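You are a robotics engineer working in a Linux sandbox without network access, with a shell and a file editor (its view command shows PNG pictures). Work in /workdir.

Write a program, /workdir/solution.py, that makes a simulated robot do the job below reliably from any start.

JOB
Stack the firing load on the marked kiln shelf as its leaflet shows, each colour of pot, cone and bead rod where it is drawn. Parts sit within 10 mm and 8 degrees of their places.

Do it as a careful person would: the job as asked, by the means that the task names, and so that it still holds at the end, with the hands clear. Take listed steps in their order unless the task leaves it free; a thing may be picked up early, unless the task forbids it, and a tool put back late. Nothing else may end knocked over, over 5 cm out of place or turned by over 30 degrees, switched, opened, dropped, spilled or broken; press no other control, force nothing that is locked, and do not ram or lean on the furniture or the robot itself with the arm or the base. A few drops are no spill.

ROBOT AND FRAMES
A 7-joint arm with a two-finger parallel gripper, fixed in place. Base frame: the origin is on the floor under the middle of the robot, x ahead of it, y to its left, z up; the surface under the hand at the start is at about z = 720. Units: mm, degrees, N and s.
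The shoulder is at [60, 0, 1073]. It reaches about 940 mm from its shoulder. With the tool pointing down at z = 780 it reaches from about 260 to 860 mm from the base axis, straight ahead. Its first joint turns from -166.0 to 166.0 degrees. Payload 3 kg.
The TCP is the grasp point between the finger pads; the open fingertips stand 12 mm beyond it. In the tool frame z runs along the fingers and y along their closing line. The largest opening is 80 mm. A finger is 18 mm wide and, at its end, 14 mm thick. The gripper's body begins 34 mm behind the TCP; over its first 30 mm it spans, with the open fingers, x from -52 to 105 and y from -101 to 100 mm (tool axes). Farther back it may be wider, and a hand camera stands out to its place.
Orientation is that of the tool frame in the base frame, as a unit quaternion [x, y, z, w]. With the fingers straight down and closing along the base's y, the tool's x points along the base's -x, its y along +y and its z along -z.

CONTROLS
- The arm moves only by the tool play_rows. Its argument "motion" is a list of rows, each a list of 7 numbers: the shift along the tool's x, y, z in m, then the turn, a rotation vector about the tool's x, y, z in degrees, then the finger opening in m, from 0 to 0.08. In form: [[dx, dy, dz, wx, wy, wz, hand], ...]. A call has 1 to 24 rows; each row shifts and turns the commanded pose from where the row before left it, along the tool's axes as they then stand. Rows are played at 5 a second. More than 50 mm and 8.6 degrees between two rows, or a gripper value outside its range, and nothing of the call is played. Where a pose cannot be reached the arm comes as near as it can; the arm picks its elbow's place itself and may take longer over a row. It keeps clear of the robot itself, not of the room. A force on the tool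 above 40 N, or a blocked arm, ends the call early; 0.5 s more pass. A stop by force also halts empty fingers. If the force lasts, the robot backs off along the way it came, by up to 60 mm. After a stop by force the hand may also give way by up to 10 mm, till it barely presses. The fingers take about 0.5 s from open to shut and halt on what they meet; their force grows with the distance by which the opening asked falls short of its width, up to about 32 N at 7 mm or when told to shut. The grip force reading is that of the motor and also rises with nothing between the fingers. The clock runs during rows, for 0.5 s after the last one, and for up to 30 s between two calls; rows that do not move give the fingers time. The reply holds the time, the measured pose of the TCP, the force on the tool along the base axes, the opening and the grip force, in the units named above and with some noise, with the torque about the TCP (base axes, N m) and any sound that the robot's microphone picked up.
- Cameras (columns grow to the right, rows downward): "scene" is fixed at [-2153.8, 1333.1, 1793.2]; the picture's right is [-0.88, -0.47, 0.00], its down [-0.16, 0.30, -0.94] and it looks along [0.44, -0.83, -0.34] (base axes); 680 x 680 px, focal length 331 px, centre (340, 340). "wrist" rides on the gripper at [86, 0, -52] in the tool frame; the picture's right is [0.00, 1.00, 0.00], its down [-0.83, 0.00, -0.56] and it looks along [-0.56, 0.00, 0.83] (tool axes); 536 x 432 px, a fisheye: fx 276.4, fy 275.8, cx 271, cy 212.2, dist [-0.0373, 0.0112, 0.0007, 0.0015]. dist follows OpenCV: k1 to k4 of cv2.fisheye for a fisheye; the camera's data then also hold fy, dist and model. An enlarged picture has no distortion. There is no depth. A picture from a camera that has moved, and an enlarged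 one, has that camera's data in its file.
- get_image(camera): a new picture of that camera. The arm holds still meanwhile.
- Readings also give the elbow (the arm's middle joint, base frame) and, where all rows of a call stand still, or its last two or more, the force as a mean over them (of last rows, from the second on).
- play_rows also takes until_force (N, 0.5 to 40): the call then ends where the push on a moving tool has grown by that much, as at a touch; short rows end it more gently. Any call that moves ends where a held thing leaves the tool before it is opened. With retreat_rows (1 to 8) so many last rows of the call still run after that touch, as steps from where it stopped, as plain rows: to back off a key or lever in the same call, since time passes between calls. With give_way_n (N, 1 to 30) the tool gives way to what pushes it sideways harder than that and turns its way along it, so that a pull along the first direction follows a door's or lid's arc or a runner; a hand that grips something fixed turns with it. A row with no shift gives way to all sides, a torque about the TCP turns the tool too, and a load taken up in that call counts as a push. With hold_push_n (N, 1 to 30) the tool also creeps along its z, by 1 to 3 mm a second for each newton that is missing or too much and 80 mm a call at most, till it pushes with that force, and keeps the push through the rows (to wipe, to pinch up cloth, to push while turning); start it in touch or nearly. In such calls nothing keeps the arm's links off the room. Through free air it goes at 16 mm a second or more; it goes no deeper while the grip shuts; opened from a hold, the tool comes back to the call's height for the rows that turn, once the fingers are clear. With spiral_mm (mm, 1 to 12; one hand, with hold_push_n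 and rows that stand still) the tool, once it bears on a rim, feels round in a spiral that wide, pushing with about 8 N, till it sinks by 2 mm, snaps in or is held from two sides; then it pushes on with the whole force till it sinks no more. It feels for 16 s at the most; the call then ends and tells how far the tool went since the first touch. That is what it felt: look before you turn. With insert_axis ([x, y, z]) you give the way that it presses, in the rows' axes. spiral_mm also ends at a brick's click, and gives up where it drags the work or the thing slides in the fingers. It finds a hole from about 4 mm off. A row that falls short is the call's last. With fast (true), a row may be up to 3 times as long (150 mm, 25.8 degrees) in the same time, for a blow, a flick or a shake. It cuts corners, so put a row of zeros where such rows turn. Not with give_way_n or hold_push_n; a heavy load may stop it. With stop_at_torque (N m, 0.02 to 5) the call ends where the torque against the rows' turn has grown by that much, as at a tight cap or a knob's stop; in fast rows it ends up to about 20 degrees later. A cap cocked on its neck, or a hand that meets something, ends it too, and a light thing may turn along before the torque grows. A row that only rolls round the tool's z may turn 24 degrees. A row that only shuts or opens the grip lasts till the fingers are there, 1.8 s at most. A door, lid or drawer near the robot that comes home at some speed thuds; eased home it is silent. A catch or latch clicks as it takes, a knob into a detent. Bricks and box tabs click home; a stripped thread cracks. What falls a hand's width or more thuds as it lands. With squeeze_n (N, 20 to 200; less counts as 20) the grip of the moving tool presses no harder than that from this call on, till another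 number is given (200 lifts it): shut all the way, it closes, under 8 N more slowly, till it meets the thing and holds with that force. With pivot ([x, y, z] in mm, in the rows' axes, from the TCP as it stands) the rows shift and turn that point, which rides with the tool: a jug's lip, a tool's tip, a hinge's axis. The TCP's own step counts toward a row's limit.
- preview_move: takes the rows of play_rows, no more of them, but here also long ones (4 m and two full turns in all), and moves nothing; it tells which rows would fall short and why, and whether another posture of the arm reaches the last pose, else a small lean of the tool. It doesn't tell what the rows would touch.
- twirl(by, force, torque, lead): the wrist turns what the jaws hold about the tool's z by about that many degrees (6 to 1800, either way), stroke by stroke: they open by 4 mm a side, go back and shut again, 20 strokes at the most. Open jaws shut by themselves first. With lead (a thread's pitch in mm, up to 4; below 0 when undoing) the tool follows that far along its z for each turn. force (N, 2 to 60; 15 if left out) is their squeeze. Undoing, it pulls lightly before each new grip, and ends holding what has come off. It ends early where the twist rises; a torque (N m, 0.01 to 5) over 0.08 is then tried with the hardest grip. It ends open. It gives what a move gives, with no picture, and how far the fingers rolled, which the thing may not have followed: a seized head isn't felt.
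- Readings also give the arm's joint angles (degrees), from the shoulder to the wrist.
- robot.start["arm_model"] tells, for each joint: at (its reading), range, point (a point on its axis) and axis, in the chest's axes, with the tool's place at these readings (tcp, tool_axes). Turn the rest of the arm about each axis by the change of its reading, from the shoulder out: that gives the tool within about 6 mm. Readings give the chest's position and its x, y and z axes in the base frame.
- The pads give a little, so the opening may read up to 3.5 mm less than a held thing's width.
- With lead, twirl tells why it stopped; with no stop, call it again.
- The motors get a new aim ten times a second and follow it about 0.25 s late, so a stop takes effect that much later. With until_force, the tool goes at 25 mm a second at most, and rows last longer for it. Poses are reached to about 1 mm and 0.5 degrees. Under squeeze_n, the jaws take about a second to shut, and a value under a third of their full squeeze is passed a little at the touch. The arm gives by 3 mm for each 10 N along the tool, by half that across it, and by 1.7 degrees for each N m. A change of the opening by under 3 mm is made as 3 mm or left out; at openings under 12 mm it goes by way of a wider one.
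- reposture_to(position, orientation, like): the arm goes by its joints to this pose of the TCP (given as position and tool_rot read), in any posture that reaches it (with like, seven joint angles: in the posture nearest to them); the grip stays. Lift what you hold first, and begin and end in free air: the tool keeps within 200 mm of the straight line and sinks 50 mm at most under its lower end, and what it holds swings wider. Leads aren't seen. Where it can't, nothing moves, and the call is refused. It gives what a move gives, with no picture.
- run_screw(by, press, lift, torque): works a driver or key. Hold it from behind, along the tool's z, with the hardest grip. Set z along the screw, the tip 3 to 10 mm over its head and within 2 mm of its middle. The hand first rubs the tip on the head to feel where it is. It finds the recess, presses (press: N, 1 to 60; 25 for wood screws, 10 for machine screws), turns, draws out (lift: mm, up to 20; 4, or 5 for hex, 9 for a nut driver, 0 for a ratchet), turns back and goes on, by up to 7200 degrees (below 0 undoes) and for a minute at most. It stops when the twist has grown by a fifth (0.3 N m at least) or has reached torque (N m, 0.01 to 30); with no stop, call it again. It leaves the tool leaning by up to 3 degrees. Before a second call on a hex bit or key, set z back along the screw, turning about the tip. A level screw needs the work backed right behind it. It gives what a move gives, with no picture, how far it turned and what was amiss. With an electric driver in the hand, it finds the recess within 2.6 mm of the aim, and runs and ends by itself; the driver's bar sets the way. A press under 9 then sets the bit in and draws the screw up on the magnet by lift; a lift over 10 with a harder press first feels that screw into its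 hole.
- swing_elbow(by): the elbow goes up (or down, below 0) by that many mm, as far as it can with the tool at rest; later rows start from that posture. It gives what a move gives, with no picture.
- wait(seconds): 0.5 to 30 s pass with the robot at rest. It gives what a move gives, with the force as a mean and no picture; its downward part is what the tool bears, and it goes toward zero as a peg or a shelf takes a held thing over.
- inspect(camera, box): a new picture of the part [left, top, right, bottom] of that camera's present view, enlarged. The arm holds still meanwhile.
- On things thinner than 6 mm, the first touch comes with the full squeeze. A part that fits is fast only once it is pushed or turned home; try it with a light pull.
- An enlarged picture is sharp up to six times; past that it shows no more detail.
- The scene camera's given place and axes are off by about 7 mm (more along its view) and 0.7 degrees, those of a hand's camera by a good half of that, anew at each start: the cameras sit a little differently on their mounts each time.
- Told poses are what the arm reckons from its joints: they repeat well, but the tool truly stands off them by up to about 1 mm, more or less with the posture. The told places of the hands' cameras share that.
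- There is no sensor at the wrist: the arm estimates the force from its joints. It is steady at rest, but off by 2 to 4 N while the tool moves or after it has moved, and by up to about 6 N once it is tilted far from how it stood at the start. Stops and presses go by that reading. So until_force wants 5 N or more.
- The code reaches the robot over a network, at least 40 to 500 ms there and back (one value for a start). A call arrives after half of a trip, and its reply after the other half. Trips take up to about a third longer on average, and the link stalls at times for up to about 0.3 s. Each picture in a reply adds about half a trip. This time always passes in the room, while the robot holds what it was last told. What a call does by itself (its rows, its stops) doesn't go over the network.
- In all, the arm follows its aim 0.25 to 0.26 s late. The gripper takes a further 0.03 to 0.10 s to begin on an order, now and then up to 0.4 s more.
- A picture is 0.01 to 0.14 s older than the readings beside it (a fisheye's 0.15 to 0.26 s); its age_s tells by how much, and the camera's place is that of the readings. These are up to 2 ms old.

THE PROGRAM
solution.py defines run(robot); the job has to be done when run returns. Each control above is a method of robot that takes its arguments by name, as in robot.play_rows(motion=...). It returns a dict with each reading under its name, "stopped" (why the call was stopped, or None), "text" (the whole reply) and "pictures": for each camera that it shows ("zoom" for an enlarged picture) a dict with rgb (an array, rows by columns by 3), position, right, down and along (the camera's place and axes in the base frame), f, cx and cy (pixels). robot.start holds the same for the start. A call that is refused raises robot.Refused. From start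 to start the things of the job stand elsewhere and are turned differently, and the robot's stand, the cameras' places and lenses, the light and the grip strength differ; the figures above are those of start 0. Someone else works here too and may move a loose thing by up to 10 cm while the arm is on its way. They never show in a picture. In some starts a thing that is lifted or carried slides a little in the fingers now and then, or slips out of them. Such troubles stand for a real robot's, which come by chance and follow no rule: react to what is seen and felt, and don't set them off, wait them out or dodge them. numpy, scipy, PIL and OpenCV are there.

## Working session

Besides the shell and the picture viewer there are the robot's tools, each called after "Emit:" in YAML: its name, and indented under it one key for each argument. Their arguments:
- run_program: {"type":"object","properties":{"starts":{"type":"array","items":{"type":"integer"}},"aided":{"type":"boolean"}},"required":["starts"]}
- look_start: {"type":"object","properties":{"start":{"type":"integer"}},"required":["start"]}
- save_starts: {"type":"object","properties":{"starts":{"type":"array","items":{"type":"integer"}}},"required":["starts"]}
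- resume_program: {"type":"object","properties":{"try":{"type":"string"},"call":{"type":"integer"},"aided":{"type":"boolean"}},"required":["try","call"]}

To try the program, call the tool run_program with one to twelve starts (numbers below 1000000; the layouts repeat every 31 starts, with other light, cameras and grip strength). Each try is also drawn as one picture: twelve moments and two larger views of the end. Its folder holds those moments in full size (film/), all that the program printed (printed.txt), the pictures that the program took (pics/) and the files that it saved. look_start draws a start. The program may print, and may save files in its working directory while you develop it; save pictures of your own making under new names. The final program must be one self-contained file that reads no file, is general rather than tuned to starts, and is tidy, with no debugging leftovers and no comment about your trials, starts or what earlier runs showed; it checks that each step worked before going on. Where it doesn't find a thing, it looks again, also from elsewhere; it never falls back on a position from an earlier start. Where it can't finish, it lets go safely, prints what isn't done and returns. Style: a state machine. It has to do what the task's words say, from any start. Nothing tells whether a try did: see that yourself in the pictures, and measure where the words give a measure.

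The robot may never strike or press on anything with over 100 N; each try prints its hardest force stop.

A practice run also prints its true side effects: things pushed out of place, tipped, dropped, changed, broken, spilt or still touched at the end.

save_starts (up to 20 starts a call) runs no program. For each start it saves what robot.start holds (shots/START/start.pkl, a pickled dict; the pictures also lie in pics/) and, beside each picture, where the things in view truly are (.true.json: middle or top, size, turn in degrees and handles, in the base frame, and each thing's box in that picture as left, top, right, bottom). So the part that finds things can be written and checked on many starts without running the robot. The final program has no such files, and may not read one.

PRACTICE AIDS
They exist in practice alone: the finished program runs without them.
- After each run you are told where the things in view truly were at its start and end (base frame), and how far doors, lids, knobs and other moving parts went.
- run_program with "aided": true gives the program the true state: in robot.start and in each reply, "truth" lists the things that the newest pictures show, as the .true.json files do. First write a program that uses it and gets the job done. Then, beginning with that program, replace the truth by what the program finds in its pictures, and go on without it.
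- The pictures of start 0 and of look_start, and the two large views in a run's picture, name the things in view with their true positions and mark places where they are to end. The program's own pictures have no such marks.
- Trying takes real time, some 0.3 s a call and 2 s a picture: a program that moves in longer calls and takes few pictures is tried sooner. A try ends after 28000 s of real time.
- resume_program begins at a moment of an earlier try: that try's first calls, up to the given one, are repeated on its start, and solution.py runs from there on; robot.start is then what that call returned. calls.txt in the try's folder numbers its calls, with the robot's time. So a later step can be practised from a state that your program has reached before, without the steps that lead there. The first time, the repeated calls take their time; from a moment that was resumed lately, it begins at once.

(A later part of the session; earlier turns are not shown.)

```bash
cd /workdir; cat src/20_view.py src/25_fit.py src/30_shelf.py
```

```text
# ---------------------------------------------------------------------------------- pictures

# Each colour is a stretch in the plane of log red/green and log green/blue, taken against the
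# white of the marked shelf, and how far from that stretch it may lie. Bright grey counts as white.
COLOURS = {
    "wood": ((0.19, 0.27), (0.27, 0.40), 0.018), "table": ((-0.14, -0.09), (-0.09, -0.04), 0.025),
    "brown": ((0.17, 0.08), (0.32, 0.32), 0.030), "clay": ((0.43, 0.39), (0.62, 0.72), 0.040),
    "tan": ((0.04, 0.11), (0.21, 0.42), 0.018), "pink": ((0.33, -0.14), (0.60, -0.19), 0.040),
    "blue": ((-0.22, -0.26), (-0.45, -0.48), 0.040), "green": ((-0.25, 0.19), (-0.50, 0.40), 0.060),
    "red": ((0.62, 0.14), (0.90, 0.22), 0.070), "yellow": ((0.14, 0.65), (0.20, 1.10), 0.050),
    "orange": ((0.31, 0.46), (0.41, 0.62), 0.025), "purple": ((0.24, -0.28), (0.22, -0.47), 0.040),
    "grey": ((-0.02, -0.06), (0.07, 0.05), 0.025)}
LABEL = {name: i for i, name in enumerate([*COLOURS, "white"])}


class Calibration:
    """What is learnt about the hand camera: how it truly sits, and its colour cast."""

    def __init__(self):
        self.mounting, self.white = np.eye(4), np.zeros(2)


class View:
    """A picture of the hand camera with the place it was taken from."""

    def __init__(self, picture, tool, opening, calibration):
        self.rgb = picture["rgb"]
        axes = np.array([picture["right"], picture["down"], picture["along"]]).T
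        self.told = pose(picture["position"], Rotation.from_matrix(axes).as_matrix())
        self.focal = np.array([picture["f"], picture.get("fy", picture["f"])])
        self.centre = np.array([picture["cx"], picture["cy"]]) - 0.5
        self.dist = picture.get("dist")
        self.tool, self.opening, self.calibration = tool, opening, calibration
        self._smooth = {}

    @property
    def camera(self):
        return self.told @ self.calibration.mounting

    @property
    def eye(self):
        return self.camera[:3, 3]

    def _stretch(self, t):
        k, t2 = self.dist, t * t
        return 1 + t2 * (k[0] + t2 * (k[1] + t2 * (k[2] + t2 * k[3])))

    def project(self, points, camera=None):
        p = apply(invert(self.camera if camera is None else camera), points)
        if self.dist is None:
            return p[..., :2] / np.maximum(p[..., 2:], 1e-3) * self.focal + self.centre
        r = np.linalg.norm(p[..., :2], axis=-1, keepdims=True) + 1e-9
        t = np.arctan2(r, p[..., 2:])
        return p[..., :2] / r * t * self._stretch(t) * self.focal + self.centre

    def covers(self, uv, margin=2):
        height, width = self.rgb.shape[:2]
        inside = np.all((uv > margin) & (uv < np.array([width, height]) - 1 - margin), axis=-1)
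        if self.dist is not None:
            inside &= np.linalg.norm((uv - self.centre) / self.focal, axis=-1) < 1.0
        return inside

    def pixel_size(self, point):
        return float(np.linalg.norm(point - self.eye) / self.focal[0])

    def smooth(self, blur):
        """The picture, smoothed by about so many pixels."""
        level = int(np.clip(round(2 * np.log2(max(blur, 0.1))), -1, 6))
        if level not in self._smooth:
            self._smooth[level] = cv2.GaussianBlur(self.rgb.astype(np.float32), (0, 0), 2 ** (level / 2))
        return self._smooth[level]

    def labels(self):
        """The colour of each pixel, as its number in LABEL."""
        tones = tones_of(self.smooth(2.0 if self.dist is None else 1.0))
        labels = np.argmin([off_colour(tones[..., 1:] - self.calibration.white, name) for name in COLOURS], 0)
        light, wood = tones[..., 0], labels == LABEL["wood"]
        limit = np.percentile(light[wood], 70) + 0.1 if wood.mean() > 0.1 else np.percentile(light, 95) - 0.5
        labels[(labels == LABEL["grey"]) & (light > limit)] = LABEL["white"]
        return labels.astype(np.uint8)

    def labels_at(self, points):
        height, width = self.labels.shape
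        uv = np.rint(self.project(points)).clip(0, (width - 1, height - 1)).astype(int)
        return self.labels[uv[..., 1], uv[..., 0]]


def off_colour(ratios, name):
    a, b, width = map(np.float32, COLOURS[name])
    share = np.clip((ratios - a) @ (b - a) / ((b - a) @ (b - a)), 0, 1)
    return np.linalg.norm(ratios - a - share[..., None] * (b - a), axis=-1) / width


def tones_of(rgb):
    """Log brightness and two log ratios of colours."""
    r, g, b = np.moveaxis(np.log(np.asarray(rgb, np.float32) + 8), -1, 0)
    return np.stack([(r + g + b) / 3, r - g, g - b], -1)


def sample(image, uv):
    """The image at the points uv, an array of any shape that ends in 2."""
    grid = uv.reshape(uv.shape[0], -1, 2).astype(np.float32)
    values = cv2.remap(image, grid, None, cv2.INTER_LINEAR, borderMode=cv2.BORDER_REPLICATE)
    return values.reshape(uv.shape[:-1] + image.shape[2:])


def find_edges(view, points, tangents, reach, lines=False):
    """Search across model edges, up to reach pixels, for a step in colour or for a dark line.

    Returns the points' pixels, the search directions, how far along these the edges lie and how
    distinct they are, from 0 to 1."""
    uv = view.project(points)
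    along = unit(view.project(points + 0.3 * tangents) - uv)
    across = along[:, ::-1] * [-1, 1]
    step = max(reach / 7, 0.7)
    count = int(np.ceil(reach / step)) + 2
    offsets = np.arange(-count - 2, count + 3) * step
    sideways = np.array([-2, -1, 0, 1, 2]) * max(step, 1.3)
    grid = (uv[:, None, None] + offsets[None, :, None, None] * across[:, None, None]
            + sideways[None, None, :, None] * along[:, None, None])
    profile = sample(view.smooth(0.8 * step), grid).mean(2)
    tones = tones_of(profile)
    if lines:
        light = tones[..., 0]
        slope = contrast = np.maximum((light[:, :-4] + light[:, 4:]) / 2 - light[:, 2:-2], 0)
    else:
        slope = np.linalg.norm(profile[:, 3:-1] - profile[:, 1:-3], axis=-1)
        contrast = np.linalg.norm((tones[:, 3:-1] - tones[:, 1:-3]) * [1.0, 3.0, 1.6], axis=-1)
    offsets = offsets[2:-2]
    strength = contrast / (contrast + 0.07)
    peak = (slope[:, 1:-1] >= slope[:, :-2]) & (slope[:, 1:-1] >= slope[:, 2:])
    merit = peak * strength[:, 1:-1] ** 2 * np.exp(-0.5 * (offsets[1:-1] / reach) ** 2)
    best, rows = merit.argmax(1) + 1, np.arange(len(uv))
    a, b, c = (slope[rows, best + k] for k in (-1, 0, 1))
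    found = offsets[best] + step * np.clip(0.5 * (a - c) / np.minimum(a - 2 * b + c, -1e-6), -0.5, 0.5)
    return uv, across, found, strength[rows, best] ** 2 * (merit.max(1) > 0) * view.covers(uv)


def robust_step(jacobian, misfit, weight, scale, stiffness, pull):
    """A least-squares step that discounts outliers; stiffness and pull state what is known before."""
    step = np.zeros(jacobian.shape[1])
    for widen in (3.0, 2.0, 1.4, 1.0, 1.0):
        w = weight / (1 + ((misfit - jacobian @ step) / (scale * widen)) ** 2) ** 2 / scale ** 2
        step = np.linalg.solve((jacobian.T * w) @ jacobian + stiffness,
                               (jacobian.T * w) @ misfit + stiffness @ pull)
    return step


def derivatives(function, size, across):
    """How far pixels move along their search directions for each of a function's parameters."""
    at_rest = function(np.zeros(size))
    return np.stack([((function(0.02 * e) - at_rest) * across).sum(1) / 0.02 for e in np.eye(size)], 1)


def unhidden(points, view, others):
    """Which points neither the hand nor one of the other things, given as (shape, pose), hides."""
    hidden = np.zeros(len(points), bool)
    into_tool = invert(view.tool)
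    for solid in hand_solids(round(view.opening))[:3]:
        hidden |= solid.hides(apply(into_tool, points), apply(into_tool, view.eye), 0.5)
    for shape, T in others:
        hidden |= shape.hides(apply(invert(T), points), apply(invert(T), view.eye), 0.2)
    return ~hidden & view.covers(view.project(points))


def fit(shape, start, views, others=(), spread=(8, 8, 8, 12, 12, 12), reach=6.0, axes=np.eye(3)):
    """Move a shape till its edges lie on those in the views.

    spread tells how far it may be off, along and about the given axes, and reach how far to search
    at first. Returns the pose and the share of its outline that the pictures bear out."""
    spread = np.r_[spread, [0.25] * 2 * len(views)]
    stiffness, state = np.diag(spread ** -2.0), np.zeros(len(spread))
    about_middle, back = start @ pose(shape.middle), pose(-shape.middle)

    def placed(x):
        return nudged(about_middle, np.r_[axes @ x[:3], axes @ x[3:6]]) @ back

    finest = max(0.7, 1.5 * min(view.pixel_size(start[:3, 3]) for view in views))
    outlines, support = {}, 0.0
    for k, span in enumerate(np.r_[reach, np.geomspace(reach, finest, 6), finest]):
        T = placed(state)
        moves = np.array([placed(state + 0.02 * e) for e in np.eye(len(state))[:6]])
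        jacobians, misfits, weights = [], [], []
        for i, view in enumerate(views):
            if k % 3 == 0:
                points, tangents = shape.outline(apply(invert(T), view.eye))
                shows = unhidden(apply(T, points), view, others)
                outlines[i] = points[shows], tangents[shows]
            points, tangents = outlines[i]
            if len(points) < 3:
                continue
            mm, own = view.pixel_size(T[:3, 3]), slice(6 + 2 * i, 8 + 2 * i)
            aside = view.camera[:3, :2] @ state[own]
            uv, across, found, weight = find_edges(
                view, apply(T, points) + aside, tangents @ T[:3, :3].T, span / mm, shape.printed)
            moved = view.project(points @ moves[:, :3, :3].swapaxes(1, 2) + moves[:, None, :3, 3] + aside)
            jacobian = np.zeros((len(points), len(state)))
            jacobian[:, :6] = ((moved - uv) * across).sum(2).T * mm / 0.02
            jacobian[:, own] = across
            jacobians.append(jacobian)
            misfits.append(found * mm)
            weights.append(weight)
        if sum(map(len, misfits)) < 12:
            return start, 0.0
        misfit, weight = np.concatenate(misfits), np.concatenate(weights)
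        state += robust_step(np.vstack(jacobians), misfit, weight / 2, span / 3, stiffness, -state)
        support = np.mean(np.exp(-0.5 * (misfit / (0.5 * finest)) ** 2) * np.minimum(weight / 0.2, 1))
    return placed(state), float(support)


# ---------------------------------------------------------------------------------- marked shelf

def mark_points():
    """Points on the printed rings and squares, with the lines' directions."""
    points, tangents = [], []
    for centre in RINGS.values():
        spokes = ring(1, 36)
        points.append(spokes * RING_RADIUS + (*centre, 0))
        tangents.append(np.cross(Z, spokes))
    for centre, side in itertools.product(SQUARES.values(), ring(1, 4)):
        along = np.cross(Z, side)
        points.append(side * SQUARE_HALF + np.linspace(-10, 10, 7)[:, None] * along + (*centre, 0))
        tangents.append(np.tile(along, (7, 1)))
    return np.vstack(points), np.vstack(tangents)


def spot_marks(view, height):
    """The pose at which the marks match the picture best, and how well, from 0 to 1."""
    cell, half = 2.5, 50
    origin = np.array([-150.0, -850.0])
    xs, ys = np.meshgrid(np.arange(480) * cell + origin[0], np.arange(720) * cell + origin[1])
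    uv = view.project(np.stack([xs, ys, np.full_like(xs, height)], -1))
    light = tones_of(sample(view.smooth(0.7), uv))[..., 0]
    lines = cv2.morphologyEx(light, cv2.MORPH_BLACKHAT, np.ones((5, 5))) * view.covers(uv)
    lines = cv2.GaussianBlur(np.minimum(lines, 0.25).astype(np.float32), (0, 0), 1.0)
    lines += np.random.default_rng(0).normal(0, 0.01, lines.shape).astype(np.float32)
    best = (0.0, None)
    for yaw in range(0, 360, 3):
        stencil = np.zeros((2 * half + 1,) * 2, np.float32)
        at = np.rint(mark_points()[0] @ turn(Z, yaw).T / cell).astype(int) + half
        stencil[at[:, 1], at[:, 0]] = 1
        match = cv2.matchTemplate(lines, cv2.GaussianBlur(stencil, (0, 0), 1.2), cv2.TM_CCOEFF_NORMED)
        _, score, _, corner = cv2.minMaxLoc(match)
        if score > best[0]:
            best = (score, flat(*(origin + (np.array(corner) + half) * cell), height, yaw))
    return best


def calibrate(views, shelf, calibration):
    """Fit the shelf's pose and the camera's error of mounting to several views of the marks.

    Each view may also be a little off by itself, as the arm's own reckoning is. Returns the shelf's
    pose and the share of the marks that lie where they should; calibration is filled in."""
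    points, tangents = mark_points()
    spread = np.r_[[6.0] * 3, [0.7] * 3, 50, 50, 50, 20, ([0.4] * 3 + [0.04] * 3) * len(views)]
    stiffness, state = np.diag(spread ** -2.0), np.zeros(len(spread))

    def placed(x):
        return nudged(shelf, np.r_[x[6:9], 0, 0, x[9]])

    def camera(view, x):
        return view.told @ nudged(np.eye(4), x[:6] + x[10:])

    for reach in (12, 12, 10, 8, 6, 4, 3, 2, 1.5, 1.2):
        jacobians, misfits, weights = [], [], []
        for i, view in enumerate(views):
            own = np.r_[0:10, 10 + 6 * i:16 + 6 * i]
            x, mm = state[own], view.pixel_size(shelf[:3, 3])
            calibration.mounting = nudged(np.eye(4), x[:6] + x[10:])
            _, across, found, weight = find_edges(view, apply(placed(x), points),
                                                  tangents @ placed(x)[:3, :3].T, reach / mm, lines=True)
            jacobian = np.zeros((len(points), len(state)))
            jacobian[:, own] = derivatives(
                lambda dx: view.project(apply(placed(x + dx), points), camera(view, x + dx)), 16, across)
            jacobians.append(jacobian * mm)
            misfits.append(found * mm)
            weights.append(weight)
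        misfit, weight = np.concatenate(misfits), np.concatenate(weights)
        state += robust_step(np.vstack(jacobians), misfit, weight / 4, reach / 4, stiffness, -state)
    calibration.mounting = nudged(np.eye(4), state[:6])
    blank = apply(placed(state), ring(12, 12, (0, 15, 0)))[None]
    calibration.white = np.median([tones_of(sample(v.smooth(3), v.project(blank)))[0, :, 1:] for v in views], (0, 1))
    return placed(state), float(np.mean((np.abs(misfit) < 0.5) & (weight > 0.3)))
```

```bash
cd /workdir; cat src/40_bench.py src/45_leaflet.py; cat dev/debug.py dev/t_plan.py dev/lib.py dev/build.sh
```

```text
# ---------------------------------------------------------------------------------- the bench

# The board carries the marked shelf, the sockets carry the cones and so on: each of these fittings
# is given in the frame of the thing by which it is found.
BOARD = Shape([box((-400, 400), (-210, 120), (-19, -9), 8), box((-101, 101), (-101, 101), (-9, 0), 5)])
SOCKET = Shape([box((-19, 19), (-19, 19), (0, 10))])
RAILS = Shape([box(xs, (-53, 53), (-40, 0), 5) for xs in ((-47, -31), (31, 47))])
ROD_REST = Shape([box(xs, (-18, 18), (-13, 12)) for xs in ((-53, -45), (45, 53))])
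LEAFLET = Shape([Solid([(x, y, z) for x in (-212, 212) for y, z in ((-4, -4), (146, 262), (195, -4))], 10)])
FITTINGS = {"cone": SOCKET, "shelf": RAILS, "rod": ROD_REST}
TABLE, BOARD_TOP = -19.0, -9.0
CELL = 2.5


class Bench:
    """What is known to stand on the bench. Its frame is that of the marked shelf's top."""

    def __init__(self, frame):
        self.frame = frame
        self.things = []
        self.fixed, self.fitted = [(BOARD, frame)], set()

    def bodies(self, without=()):
        """Everything as (shape, pose)."""
        return self.fixed + [(t.kind.shape, t.pose) for t in self.things if t not in without]

    def screens(self, without=()):
        """What may hide a thing from the camera."""
        return [body for body in self.bodies(without) if body[0] not in (BOARD, SOCKET, ROD_REST)]

    def note_fitting(self, thing):
        """Add the socket, the rest or the rails that a thing is first found on."""
        shape, key = FITTINGS.get(thing.kind.name), (thing.kind, thing.colour)
        if shape and key not in self.fitted:
            self.fitted.add(key)
            self.fixed.append((shape, pose(thing.middle - Z * thing.kind.shape.middle, self.frame[:3, :3])))

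    def ground(self, points, shelves=True):
        """The height of the table, the board or the shelf at the points."""
        height = np.full(points.shape[:-1], self.frame[2, 3] + TABLE)
        slabs = [(solid, self.frame) for solid in BOARD.solids]
        slabs += [(SHELF.solids[0], t.pose) for t in self.things if shelves and t.kind.shape is SHELF]
        for solid, T in slabs:
            local = apply(invert(T), points)[..., :2]
            over = np.all((local > solid.corners.min(0)[:2]) & (local < solid.corners.max(0)[:2]), -1)
            height[over] = np.maximum(height[over], T[2, 3] + solid.corners[:, 2].max())
        return height

    def settled(self, shape, T, raised=0.0):
        """The pose let down till the shape touches the ground."""
        points = apply(T, shape.skin)
        return shifted(T, Z * ((self.ground(points) - points[:, 2]).max() + raised))

    def leaning(self, shape, T):
        """The poses that a thing may have here: level, or tipped over an edge."""
        points = apply(T, shape.skin)
        ground = self.ground(points)
        if np.ptp(ground) < 1:
            return [T]
        uphill = unit(((ground - ground.mean()) @ points) * (1, 1, 0))
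        middle = T @ pose(shape.middle)
        tipped = [nudged(middle, np.r_[0, 0, 0, by * np.cross(uphill, Z)]) @ pose(-shape.middle) for by in (17, 30)]
        return [T, shifted(T, -Z * np.ptp(ground))] + [self.settled(shape, P) for P in tipped]


def likeness(kind, colour, T, views, others):
    """How well a colour fills a thing's outline in the views and ends there, up to 1."""
    shape = kind.shape
    halo = shape.skin[::3] + 6 * unit(shape.skin[::3] - shape.middle)
    inside, outside = [], []
    for view in views:
        eye = apply(invert(T), view.eye)
        beside = halo[~shape.hides(halo + 300 * unit(halo - eye), eye, 2.5)]
        for points, tally in ((apply(T, shape.core), inside), (apply(T, beside), outside)):
            tally.extend(view.labels_at(points[unhidden(points, view, others)]) == LABEL[colour])
    return float(np.mean(inside) - 0.5 * np.mean(outside or [0])) if len(inside) > 10 else 0.0


def best_fit(kind, colour, starts, views, others, **how):
    """The best of the fits from several starts, as its merit (up to 1) and its pose."""
    fits = sorted((fit(kind.shape, T, views, others, **how) for T in starts), key=lambda f: -f[1])[:3]
    return max(((support * likeness(kind, colour, T, views, others), T) for T, support in fits), key=lambda f: f[0])


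def plan_view(bench, views, colour, height):
    """A map of the bench that tells how surely a colour is met at that height over the ground."""
    us, vs = np.meshgrid(np.arange(-570, 570, CELL), np.arange(-270, 270, CELL))
    points = apply(bench.frame, np.stack([us, vs, 0 * us], -1))
    points[..., 2] = bench.ground(points) + height
    doubt = np.full(len(LABEL), 0.5)
    doubt[[LABEL["wood"], LABEL["table"], LABEL[colour]]] = 1.5, 1.5, 0
    votes, against = np.zeros((2,) + us.shape, np.float32)
    for view in views:
        uv, sight = view.project(points), unit(points - view.eye)
        weight = view.covers(uv) * (sight @ view.tool[:3, 0] > -0.72) * np.clip(-3 * sight[..., 2] - 1.5, 0, 1)
        labels = view.labels_at(points)
        votes += weight * (labels == LABEL[colour])
        against += weight * doubt[labels]
    return points, votes / (votes + against + 0.2)


@functools.cache
def stencils(kind, rest):
    """A part's cross-section at each yaw, with a border that counts against it."""
    R, height, _ = kind.rests[rest]
    corners = kind.shape.corners @ R.T
    foot = pose(-(R @ kind.shape.middle) * (1, 1, 0) - Z * corners[:, 2].min(), R)
    reach = np.arange(-int(kind.shape.radius / CELL) - 4, int(kind.shape.radius / CELL) + 5) * CELL
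    grid = np.stack([*np.meshgrid(reach, reach), np.full((len(reach),) * 2, height - 0.5)], -1)
    found = {}
    for yaw in range(0, 360, 6 if kind.shape.radius > 45 else 15):
        T = flat(0, 0, 0, yaw) @ foot
        gap = np.min([solid.gap(apply(invert(T), grid)) for solid in kind.shape.painted], 0)
        body = np.float32(gap < 0.4)
        border = cv2.dilate(body, np.ones((7, 7))) - cv2.dilate(body, np.ones((3, 3)))
        found.setdefault(body.tobytes(), (T, body / body.sum() - 0.6 * border / border.sum()))
    return list(found.values())


def candidates(bench, views, kind, colour, rest, count):
    """The poses, in one way of lying, at which the plan view shows something like this part."""
    _, height, raised = kind.rests[rest]
    points, sure = plan_view(bench, views, colour, height + raised)
    shapes = stencils(kind, rest)
    scores = np.array([cv2.filter2D(sure, -1, stencil, borderType=cv2.BORDER_CONSTANT) for _, stencil in shapes])
    best, found = scores.max(0), []
    while len(found) < count and best.max() > 0.15:
        row, column = np.unravel_index(best.argmax(), best.shape)
        T = pose(points[row, column], bench.frame[:3, :3]) @ shapes[scores[:, row, column].argmax()][0]
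        found.append(bench.settled(kind.shape, T, raised))
        cv2.circle(best, (int(column), int(row)), int(0.7 * kind.shape.radius / CELL), 0, -1)
    return found


def overlaps(thing, other):
    core = apply(invert(other.pose) @ thing.pose, thing.kind.shape.core)
    return np.mean(other.kind.shape.hull.gap(core) < 0) > 0.25


def detect(bench, views, kind, colour, count, rests):
    """Add up to so many parts of a kind and colour, as the views show them, to the bench."""
    found = []
    for rest in rests:
        for T in candidates(bench, views, kind, colour, rest, count + 2):
            near = sorted(views, key=lambda view: np.linalg.norm(view.eye - T[:3, 3]))[:4]
            starts = [T] if kind.rests[rest][2] else bench.leaning(kind.shape, T)
            if kind.shape is not STILT:
                starts = [start @ flat(0, 0, 0, yaw) for start in starts for yaw in kind.guesses[:1 if rest else 9]]
            found.append(best_fit(kind, colour, starts, near, bench.screens(), spread=(6, 6, 3, 5, 5, 12)))
    for merit, T in sorted(found, key=lambda f: -f[0]):
        thing = Thing(kind, colour, T)
        if count and merit > 0.3 and not any(overlaps(thing, other) for other in bench.things):
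            bench.things.append(thing)
            count -= 1
    return found


def measure(bench, thing, views):
    """Fit a thing to close views, trying the poses that a rough sighting leaves open."""
    kind, others = thing.kind, bench.screens([thing])
    starts = [thing.pose]
    if angle(thing.pose[:3, 2], Z) < 45 and kind.shape not in (SHELF, ROD, CONE):
        level = pose(thing.middle, turn(Z, bearing(thing.pose[:3, 0]))) @ pose(-kind.shape.middle)
        starts += bench.leaning(kind.shape, bench.settled(kind.shape, level))
    merit, T = best_fit(kind, thing.colour, starts, views, others, spread=(6, 6, 5, 10, 10, 10))
    starts = [T @ flat(0, 0, 0, yaw) for yaw in kind.guesses]
    return best_fit(kind, thing.colour, starts, views, others, spread=(3, 3, 3, 5, 5, 10), reach=3.0)


# ---------------------------------------------------------------------------------- the leaflet

class Page:
    """The frames printed round the leaflet's panels, from the middle of its lower edge."""

    printed = True
    middle = np.array([0.0, 140.0, 0.0])
    lean = pose(R=turn(X, 60.5))

    def __init__(self):
        rows, columns = (8.4, 96.2, 183.9, 270.6), (-200.6, -100.3, 0.0, 100.3, 200.6)
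        lines = [((x, y, 0), X) for y in rows for x in np.linspace(-194, 194, 40)]
        lines += [((x, y, 0), Y) for i, x in enumerate(columns) for y in np.arange(14 + 88 * (i % 2), 268, 8.0)]
        self.points, self.tangents = np.array(lines).swapaxes(0, 1)

    def outline(self, eye):
        return self.points, self.tangents


PAGE = Page()

# Where the page draws the coloured parts, and the colours to choose from: the pots in step 3, the
# cones in the finished load and the rods in the view from above.
DRAWN = {
    "pot": ({"left": (36.9, 239.6), "right": (68.8, 232.7), "front": (45.5, 224.2)}, 4.0, ("green", "blue", "pink")),
    "cone": ({"left": (-117.1, 59.4), "middle": (-106.7, 56.9), "right": (-96.8, 54.5)}, 1.0,
             ("red", "yellow", "grey")),
    "rod": ({"back": (100.5, 65.6), "front": (100.5, 53.2)}, 1.5, ("purple", "orange"))}


def spot_page(view, frame):
    """The pose of the leaflet's page behind the board, and how much of its frames the view bears out."""
    lines = cv2.morphologyEx(tones_of(view.smooth(0.7))[..., 0], cv2.MORPH_BLACKHAT, np.ones((5, 5)))
    lines = cv2.GaussianBlur(np.minimum(lines, 0.1), (0, 0), 2.0)
    feet = np.array(list(itertools.product(np.arange(-200, 200, 4.0), np.arange(110, 250, 4.0), [TABLE + 4])))
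    guesses = []
    for yaw in np.arange(-18, 18.1, 1.5):
        points = feet[:, None] + apply(flat(0, 0, 0, yaw) @ PAGE.lean, PAGE.points[::3])
        scores = sample(lines, view.project(apply(frame, points))).mean(1)
        guesses.append((scores.max(), frame @ flat(*feet[scores.argmax()], yaw) @ PAGE.lean))
    best = sorted(guesses, key=lambda guess: -guess[0])[:3]
    return max((fit(PAGE, T, [view], spread=(10, 10, 5, 2, 2, 3)) for _, T in best), key=lambda f: f[1])


def read_colours(view, page, name):
    """Which colour of a part the page draws at which place; None if that is not plain."""
    spots, radius, colours = DRAWN[name]
    misfits = {}
    for place, spot in spots.items():
        points = apply(page, np.vstack([ring(r * radius, 8, (*spot, 0)) for r in (0.4, 1.0)]))
        ratios = tones_of(sample(view.smooth(0.7), view.project(points)[None]))[0, :, 1:]
        seen = np.median(ratios, 0) - view.calibration.white
        misfits[place] = {colour: off_colour(seen, colour) * COLOURS[colour][2] for colour in colours}
    ranked = sorted((sum(misfits[place][colour] for place, colour in zip(spots, order)), order)
                    for order in itertools.permutations(colours))
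    return dict(zip(spots, ranked[0][1])) if ranked[1][0] > ranked[0][0] + 0.3 else None


class Slot:
    """A place that a part has to end in. on: the slots whose parts it covers."""

    def __init__(self, step, name, colour, where, T, on=()):
        self.step, self.kind, self.colour, self.pose, self.on = step, KINDS[name], colour, T, on
        self.title = f"{colour} {name} ({where})"

    def suits(self, thing):
        return thing.kind is self.kind and thing.colour == self.colour

    def blocked_by(self, thing):
        points = apply(invert(self.pose) @ thing.pose, thing.kind.shape.skin)
        return self.kind.shape.hull.gap(points).min() < 3

    def miss(self, thing):
        """How far a thing is from this place, and by how much it is turned against it."""
        gap = np.linalg.norm(thing.middle - apply(self.pose, self.kind.shape.middle))
        turned = min(np.linalg.norm(turn_vector(invert(self.pose @ same) @ thing.pose)) for same in self.kind.alike)
        if self.kind.name in ("pot", "rod"):
            own = 2 if self.kind.name == "pot" else 0
            turned = angle(thing.pose[:3, own], self.pose[:3, own])
            turned = turned if self.kind.name == "pot" else min(turned, 180 - turned)
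        return gap, turned


def loading_order(frame, colours):
    """The slots of the load, in the order of the leaflet's steps."""
    def slot(step, name, colour, where, spot, on=()):
        return Slot(step, name, colour, where, frame @ pose(spot), on)

    stilts = {where: slot(2, "stilt", "clay", where, (*at, 0)) for where, at in RINGS.items()}
    pots = [slot(3, "pot", colours["pot"][where], where, (*at, 15), [stilts[where]]) for where, at in RINGS.items()]
    posts = [slot(4, "post", "tan", where, (*at, 0)) for where, at in SQUARES.items()]
    lower = [*stilts.values(), *pots, *posts]
    shelf = slot(5, "shelf", "white", "on the posts", (0, 0, 70), lower)
    rack = slot(6, "rack", "tan", "back", (0, 35, 79), [shelf])
    holder = slot(6, "holder", "clay", "front", (0, -50, 79), [shelf])
    cones = [slot(7, "cone", colours["cone"][where], where, (u, -50, 79 + HOLE_FLOOR), [holder])
             for where, u in (("left", -32), ("middle", 0), ("right", 32))]
    rods = [slot(8, "rod", colours["rod"][where], where, (0, 35 + v, 79 + ROD_IN_NOTCH), [rack])
            for where, v in (("front", -16), ("back", 16))]
    return [*lower, shelf, rack, holder, *cones, *rods]




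# ---- development only
import time as _time, traceback as _tb, pickle as _pk
np.set_printoptions(precision=1, suppress=True, linewidth=200)
_D = dict(truth=[], job=None, n=0, pics=0, t0=_time.time(), fits=[], stop=None)
_call0 = Arm._call
def _call(self, control, **a):
    _D['n'] += 1
    s = _call0(self, control, **a)
    if control in ('inspect', 'get_image'): _D['truth'] = self.reading.get('truth') or []; _D['pics'] += 1
    if s: print('     stop call', _D['n'], control, s[:70], 'z', self.reading['position'][2], 'F', self.reading['ft_force'], 'o', self.reading['opening'])
    return s
Arm._call = _call
_bf0 = best_fit
def best_fit(kind, colour, starts, views, others, **how):
    m, T = _bf0(kind, colour, starts, views, others, **how)
    if views and views[0].dist is None:
        mid = apply(T, kind.shape.middle); ts = [t for t in _D['truth'] if t['name'].endswith(kind.name) and 'marked' not in t['name']]
        e = ''
        if ts:
            t = min(ts, key=lambda t: np.linalg.norm(mid - t['centre'])); e = f"err {mid - t['centre']} true tilt {t['tilt']} yaw {t['yaw']}"
        L = invert(_D['job'].bench.frame) @ T
        print(f"     fit#{_D['n']} {colour} {kind.name} {len(starts)}s{len(views)}v m{m:.2f} at {L[:3,3]} tilt {angle(T[:3,2],Z):.1f} yaw {bearing(L[:3,0]):.1f} {e}")
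        _D['fits'].append((_D['n'], kind.name, colour, m, T, [(v.told, v.tool, v.opening) for v in views]))
    return m, T
def _wrap(name):
    f = getattr(Job, name)
    @functools.wraps(f)
    def g(self):
        _D['job'] = self
        if name not in ('choose', 'carry', 'release'):
            print(f"[{_D['n']} {self.arm.reading['clock']:.0f}s/{_time.time()-_D['t0']:.0f}] {name}", (self.slot.title + (' PARK ' + self.thing.kind.name if self.parking else '')) if name == 'locate' else '')
        r = f(self)
        if name in ('plan', 'replan') and isinstance(self.move, Move):
            m = self.move; a, b = self.thing.pose @ m.grip.tool, m.goal @ m.grip.tool
            print(f"     cost {m.cost:.1f} tilts {angle(a[:3,2],-Z):.0f} {angle(b[:3,2],-Z):.0f} roll {self.arm.chain.roll(a):.0f} {self.arm.chain.roll(b):.0f} open {m.pick_opening} {m.release_opening} park {self.parking}")
        if name == 'pick': print('     held', self.arm.opening, self.arm.reading['grip_force'])
        if name == 'set_down' and r == self.release: print('     down dz %.1f' % ((self.arm.tool @ self.in_hand)[2,3] - self.move.goal[2,3]), 'slid', difference(invert(self.move.grip.tool), self.in_hand))
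        if name == 'survey': print('     found', len(self.bench.things), [(t.kind.name, *apply(invert(self.bench.frame), t.middle).round().astype(int).tolist()) for t in self.bench.things if not any(self.filling(s) is t for s in self.slots)] if self.rounds['survey'] > 1 else '')
        return r
    setattr(Job, name, g)
for _n in 'find_shelf calibrate_camera read_leaflet survey choose locate plan pick carry set_down replan release verify plan_shelf lift_shelf lay_shelf inspect_load recover finish'.split():
    if hasattr(Job, _n): _wrap(_n)
def run(robot):
    import builtins, sys
    job = Job(robot); log = open('log.txt', 'w'); out = sys.stdout
    global print
    def print(*a, **k):
        builtins.print(*a, file=log, flush=True)
        if not str(a[0]).startswith(('[', '   ')): builtins.print(f"[{_D['n']}]", *a)
    try: job.run()
    except Exception: print(_tb.format_exc())
    _pk.dump(dict(fits=_D['fits'], mounting=job.arm.calibration.mounting, white=job.arm.calibration.white, frame=job.bench and job.bench.frame), open('dbg.pkl', 'wb'))
    print('calls', _D['n'], 'pics', _D['pics'], 'real', round(_time.time() - _D['t0']), 'clock', job.arm.reading['clock'])
from lib import *
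t0=time.time()
WANT=[('shelf','white',1),('rack','tan',1),('holder','clay',1),('pot','green',1),('pot','blue',1),('pot','pink',1),('post','tan',3),('stilt','clay',3),('cone','red',1),('cone','yellow',1),('cone','grey',1),('rod','purple',1),('rod','orange',1)]
class R: Refused=Exception
for i in map(int,sys.argv[1:]):
    d=load(i); b=Bench(d['S']); sv=[l['view'] for l in d['log'] if l['tag']=='survey']
    lv=[l['view'] for l in d['log'] if l['tag']=='leaf'][0]; page,_=spot_page(lv,d['S']); b.fixed.append((LEAFLET,flat(*page[:3,3],bearing(page[:3,0]))))
    slots=loading_order(d['S'],{n:read_colours(lv,page,n) for n in DRAWN})
    for k,c,n in WANT: detect(b,sv,KINDS[k],c,n,range(KINDS[k].usual))
    for th in b.things:
        ts=[t for t in d['truth'] if t['name'].endswith(th.kind.name) and t['views'] and np.linalg.norm(th.middle-t['centre'])<30]
        if ts: th.pose=measure(b,th,ts[0]['views'])[1]
        b.note_fitting(th)
    ch=Chain(d['start']); done=[]; o=[]
    for s in slots:
        th=min((t for t in b.things if s.suits(t) and t not in done),key=lambda t:s.miss(t)[0]); done.append(th)
        if s.kind.name!='shelf':
            t0=time.time(); sp=Space(b,ch,[th]); m=plan_move(sp,th,[s.pose]); tag=''
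            if not m: m=plan_parking(sp,th); tag='PARK'
            if m:
                a,c=th.pose@m.grip.tool,m.goal@m.grip.tool
                r=next(plan_route(sp,ch.posture(shifted(a,45*Z)),m.grip.width,shifted(c,40*Z),(th.kind.shape,invert(m.grip.tool))),None)
                o.append(f"{s.kind.name}{tag}:{m.cost:.0f}/{angle(a[:3,2],-Z):.0f}>{angle(c[:3,2],-Z):.0f}/h{r and round(r[1][2,3]-739)}/{time.time()-t0:.0f}s")
            else: o.append(s.kind.name+':NONE')
        th.pose=s.pose
    print(i,' '.join(o),flush=True)
import glob,pickle,sys,time,os
for _f in sorted(glob.glob('/workdir/src/*.py')): exec(compile(open(_f).read(),_f,'exec'))
from show import sheet
np.set_printoptions(precision=2,suppress=True,linewidth=170)
DATA=sorted(glob.glob('/workdir/runs/0[01][09]_*/data.pkl'))
def data(i): return pickle.load(open(DATA[i],'rb'))
def load(i):
    d=data(i); C=Calibration(); S,C.mounting,C.white=pickle.load(open(f'/workdir/dev/cal{i}.pkl','rb'))
    for l in d['log']: l['view']=View(l['pic'],pose(l['p'],l['R']),l['opening'],C)
    for t in d['truth']:
        t['views']=[l['view'] for l in d['log'] if l['tag']==t['name'] and np.linalg.norm(l['target']-t['centre'])<1]
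        t['T']=flat(*t['centre'][:2],t['foot_top_z'][0],t['yaw'])
    d['S'],d['C']=S,C
    return d
def rect(view,T,o,a,b,half,n=500,grid=5,gain=1.5):
    g=np.linspace(-half,half,n); A,B=np.meshgrid(g,-g)
    P=apply(T,np.array(o,float)+A[...,None]*np.array(a)+B[...,None]*np.array(b))
    im=np.clip(sample(view.rgb,view.project(P)).astype(float)*gain,0,255)
    for k in np.arange(-(half//grid)*grid,half+.1,grid):
        j=int(round((k+half)/(2*half)*(n-1))); w=.6 if k==0 else (.3 if k%(2*grid)==0 else .12)
        im[j]=im[j]*(1-w)+255*w; im[:,j]=im[:,j]*(1-w)+255*w
    return im.astype(np.uint8)
def shape_of(n):
    for k,s in (('stilt',STILT),('pot',POT),('post',POST),('shelf',SHELF),('holder',HOLDER),('rack',RACK),('cone',CONE),('rod',ROD)):
        if k in n: return s
def true_pose(t):
    s=shape_of(t['name']); c=np.array(t['centre'],float)
    if t['tilt']<=1:
        T=flat(*c[:2],t['foot_top_z'][0],t['yaw'])
        return T@pose((0,2.39,0)) if s is CONE else T
def draw(view,shape,T,others=(),im=None,k=1,col=(0,255,0)):
    if im is None: im=cv2.resize(np.clip(view.rgb*1.3,0,255).astype(np.uint8),None,fx=k,fy=k,interpolation=cv2.INTER_CUBIC)
    p,_=shape.outline(apply(invert(T),view.eye)); p=apply(T,p); p=p[unhidden(p,view,others)]
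    for u,v in (view.project(p)+.5)*k-.5: cv2.circle(im,(int(round(u*8)),int(round(v*8))),8,col,-1,cv2.LINE_AA,3)
    return im
PAL=np.array([(110,70,20),(0,70,70),(60,20,20),(255,90,0),(255,220,120),(255,130,200),(60,100,255),(0,220,0),(255,0,0),(255,255,0),(255,170,0),(160,0,255),(255,255,255),(128,128,128)],np.uint8)
#!/bin/bash
# build.sh [debug]: concatenates src/*.py into solution.py, with dev/debug.py appended if asked
cd /workdir; cat src/*.py ${1:+dev/debug.py} > solution.py; python3 -m py_compile solution.py && wc -l solution.py
```

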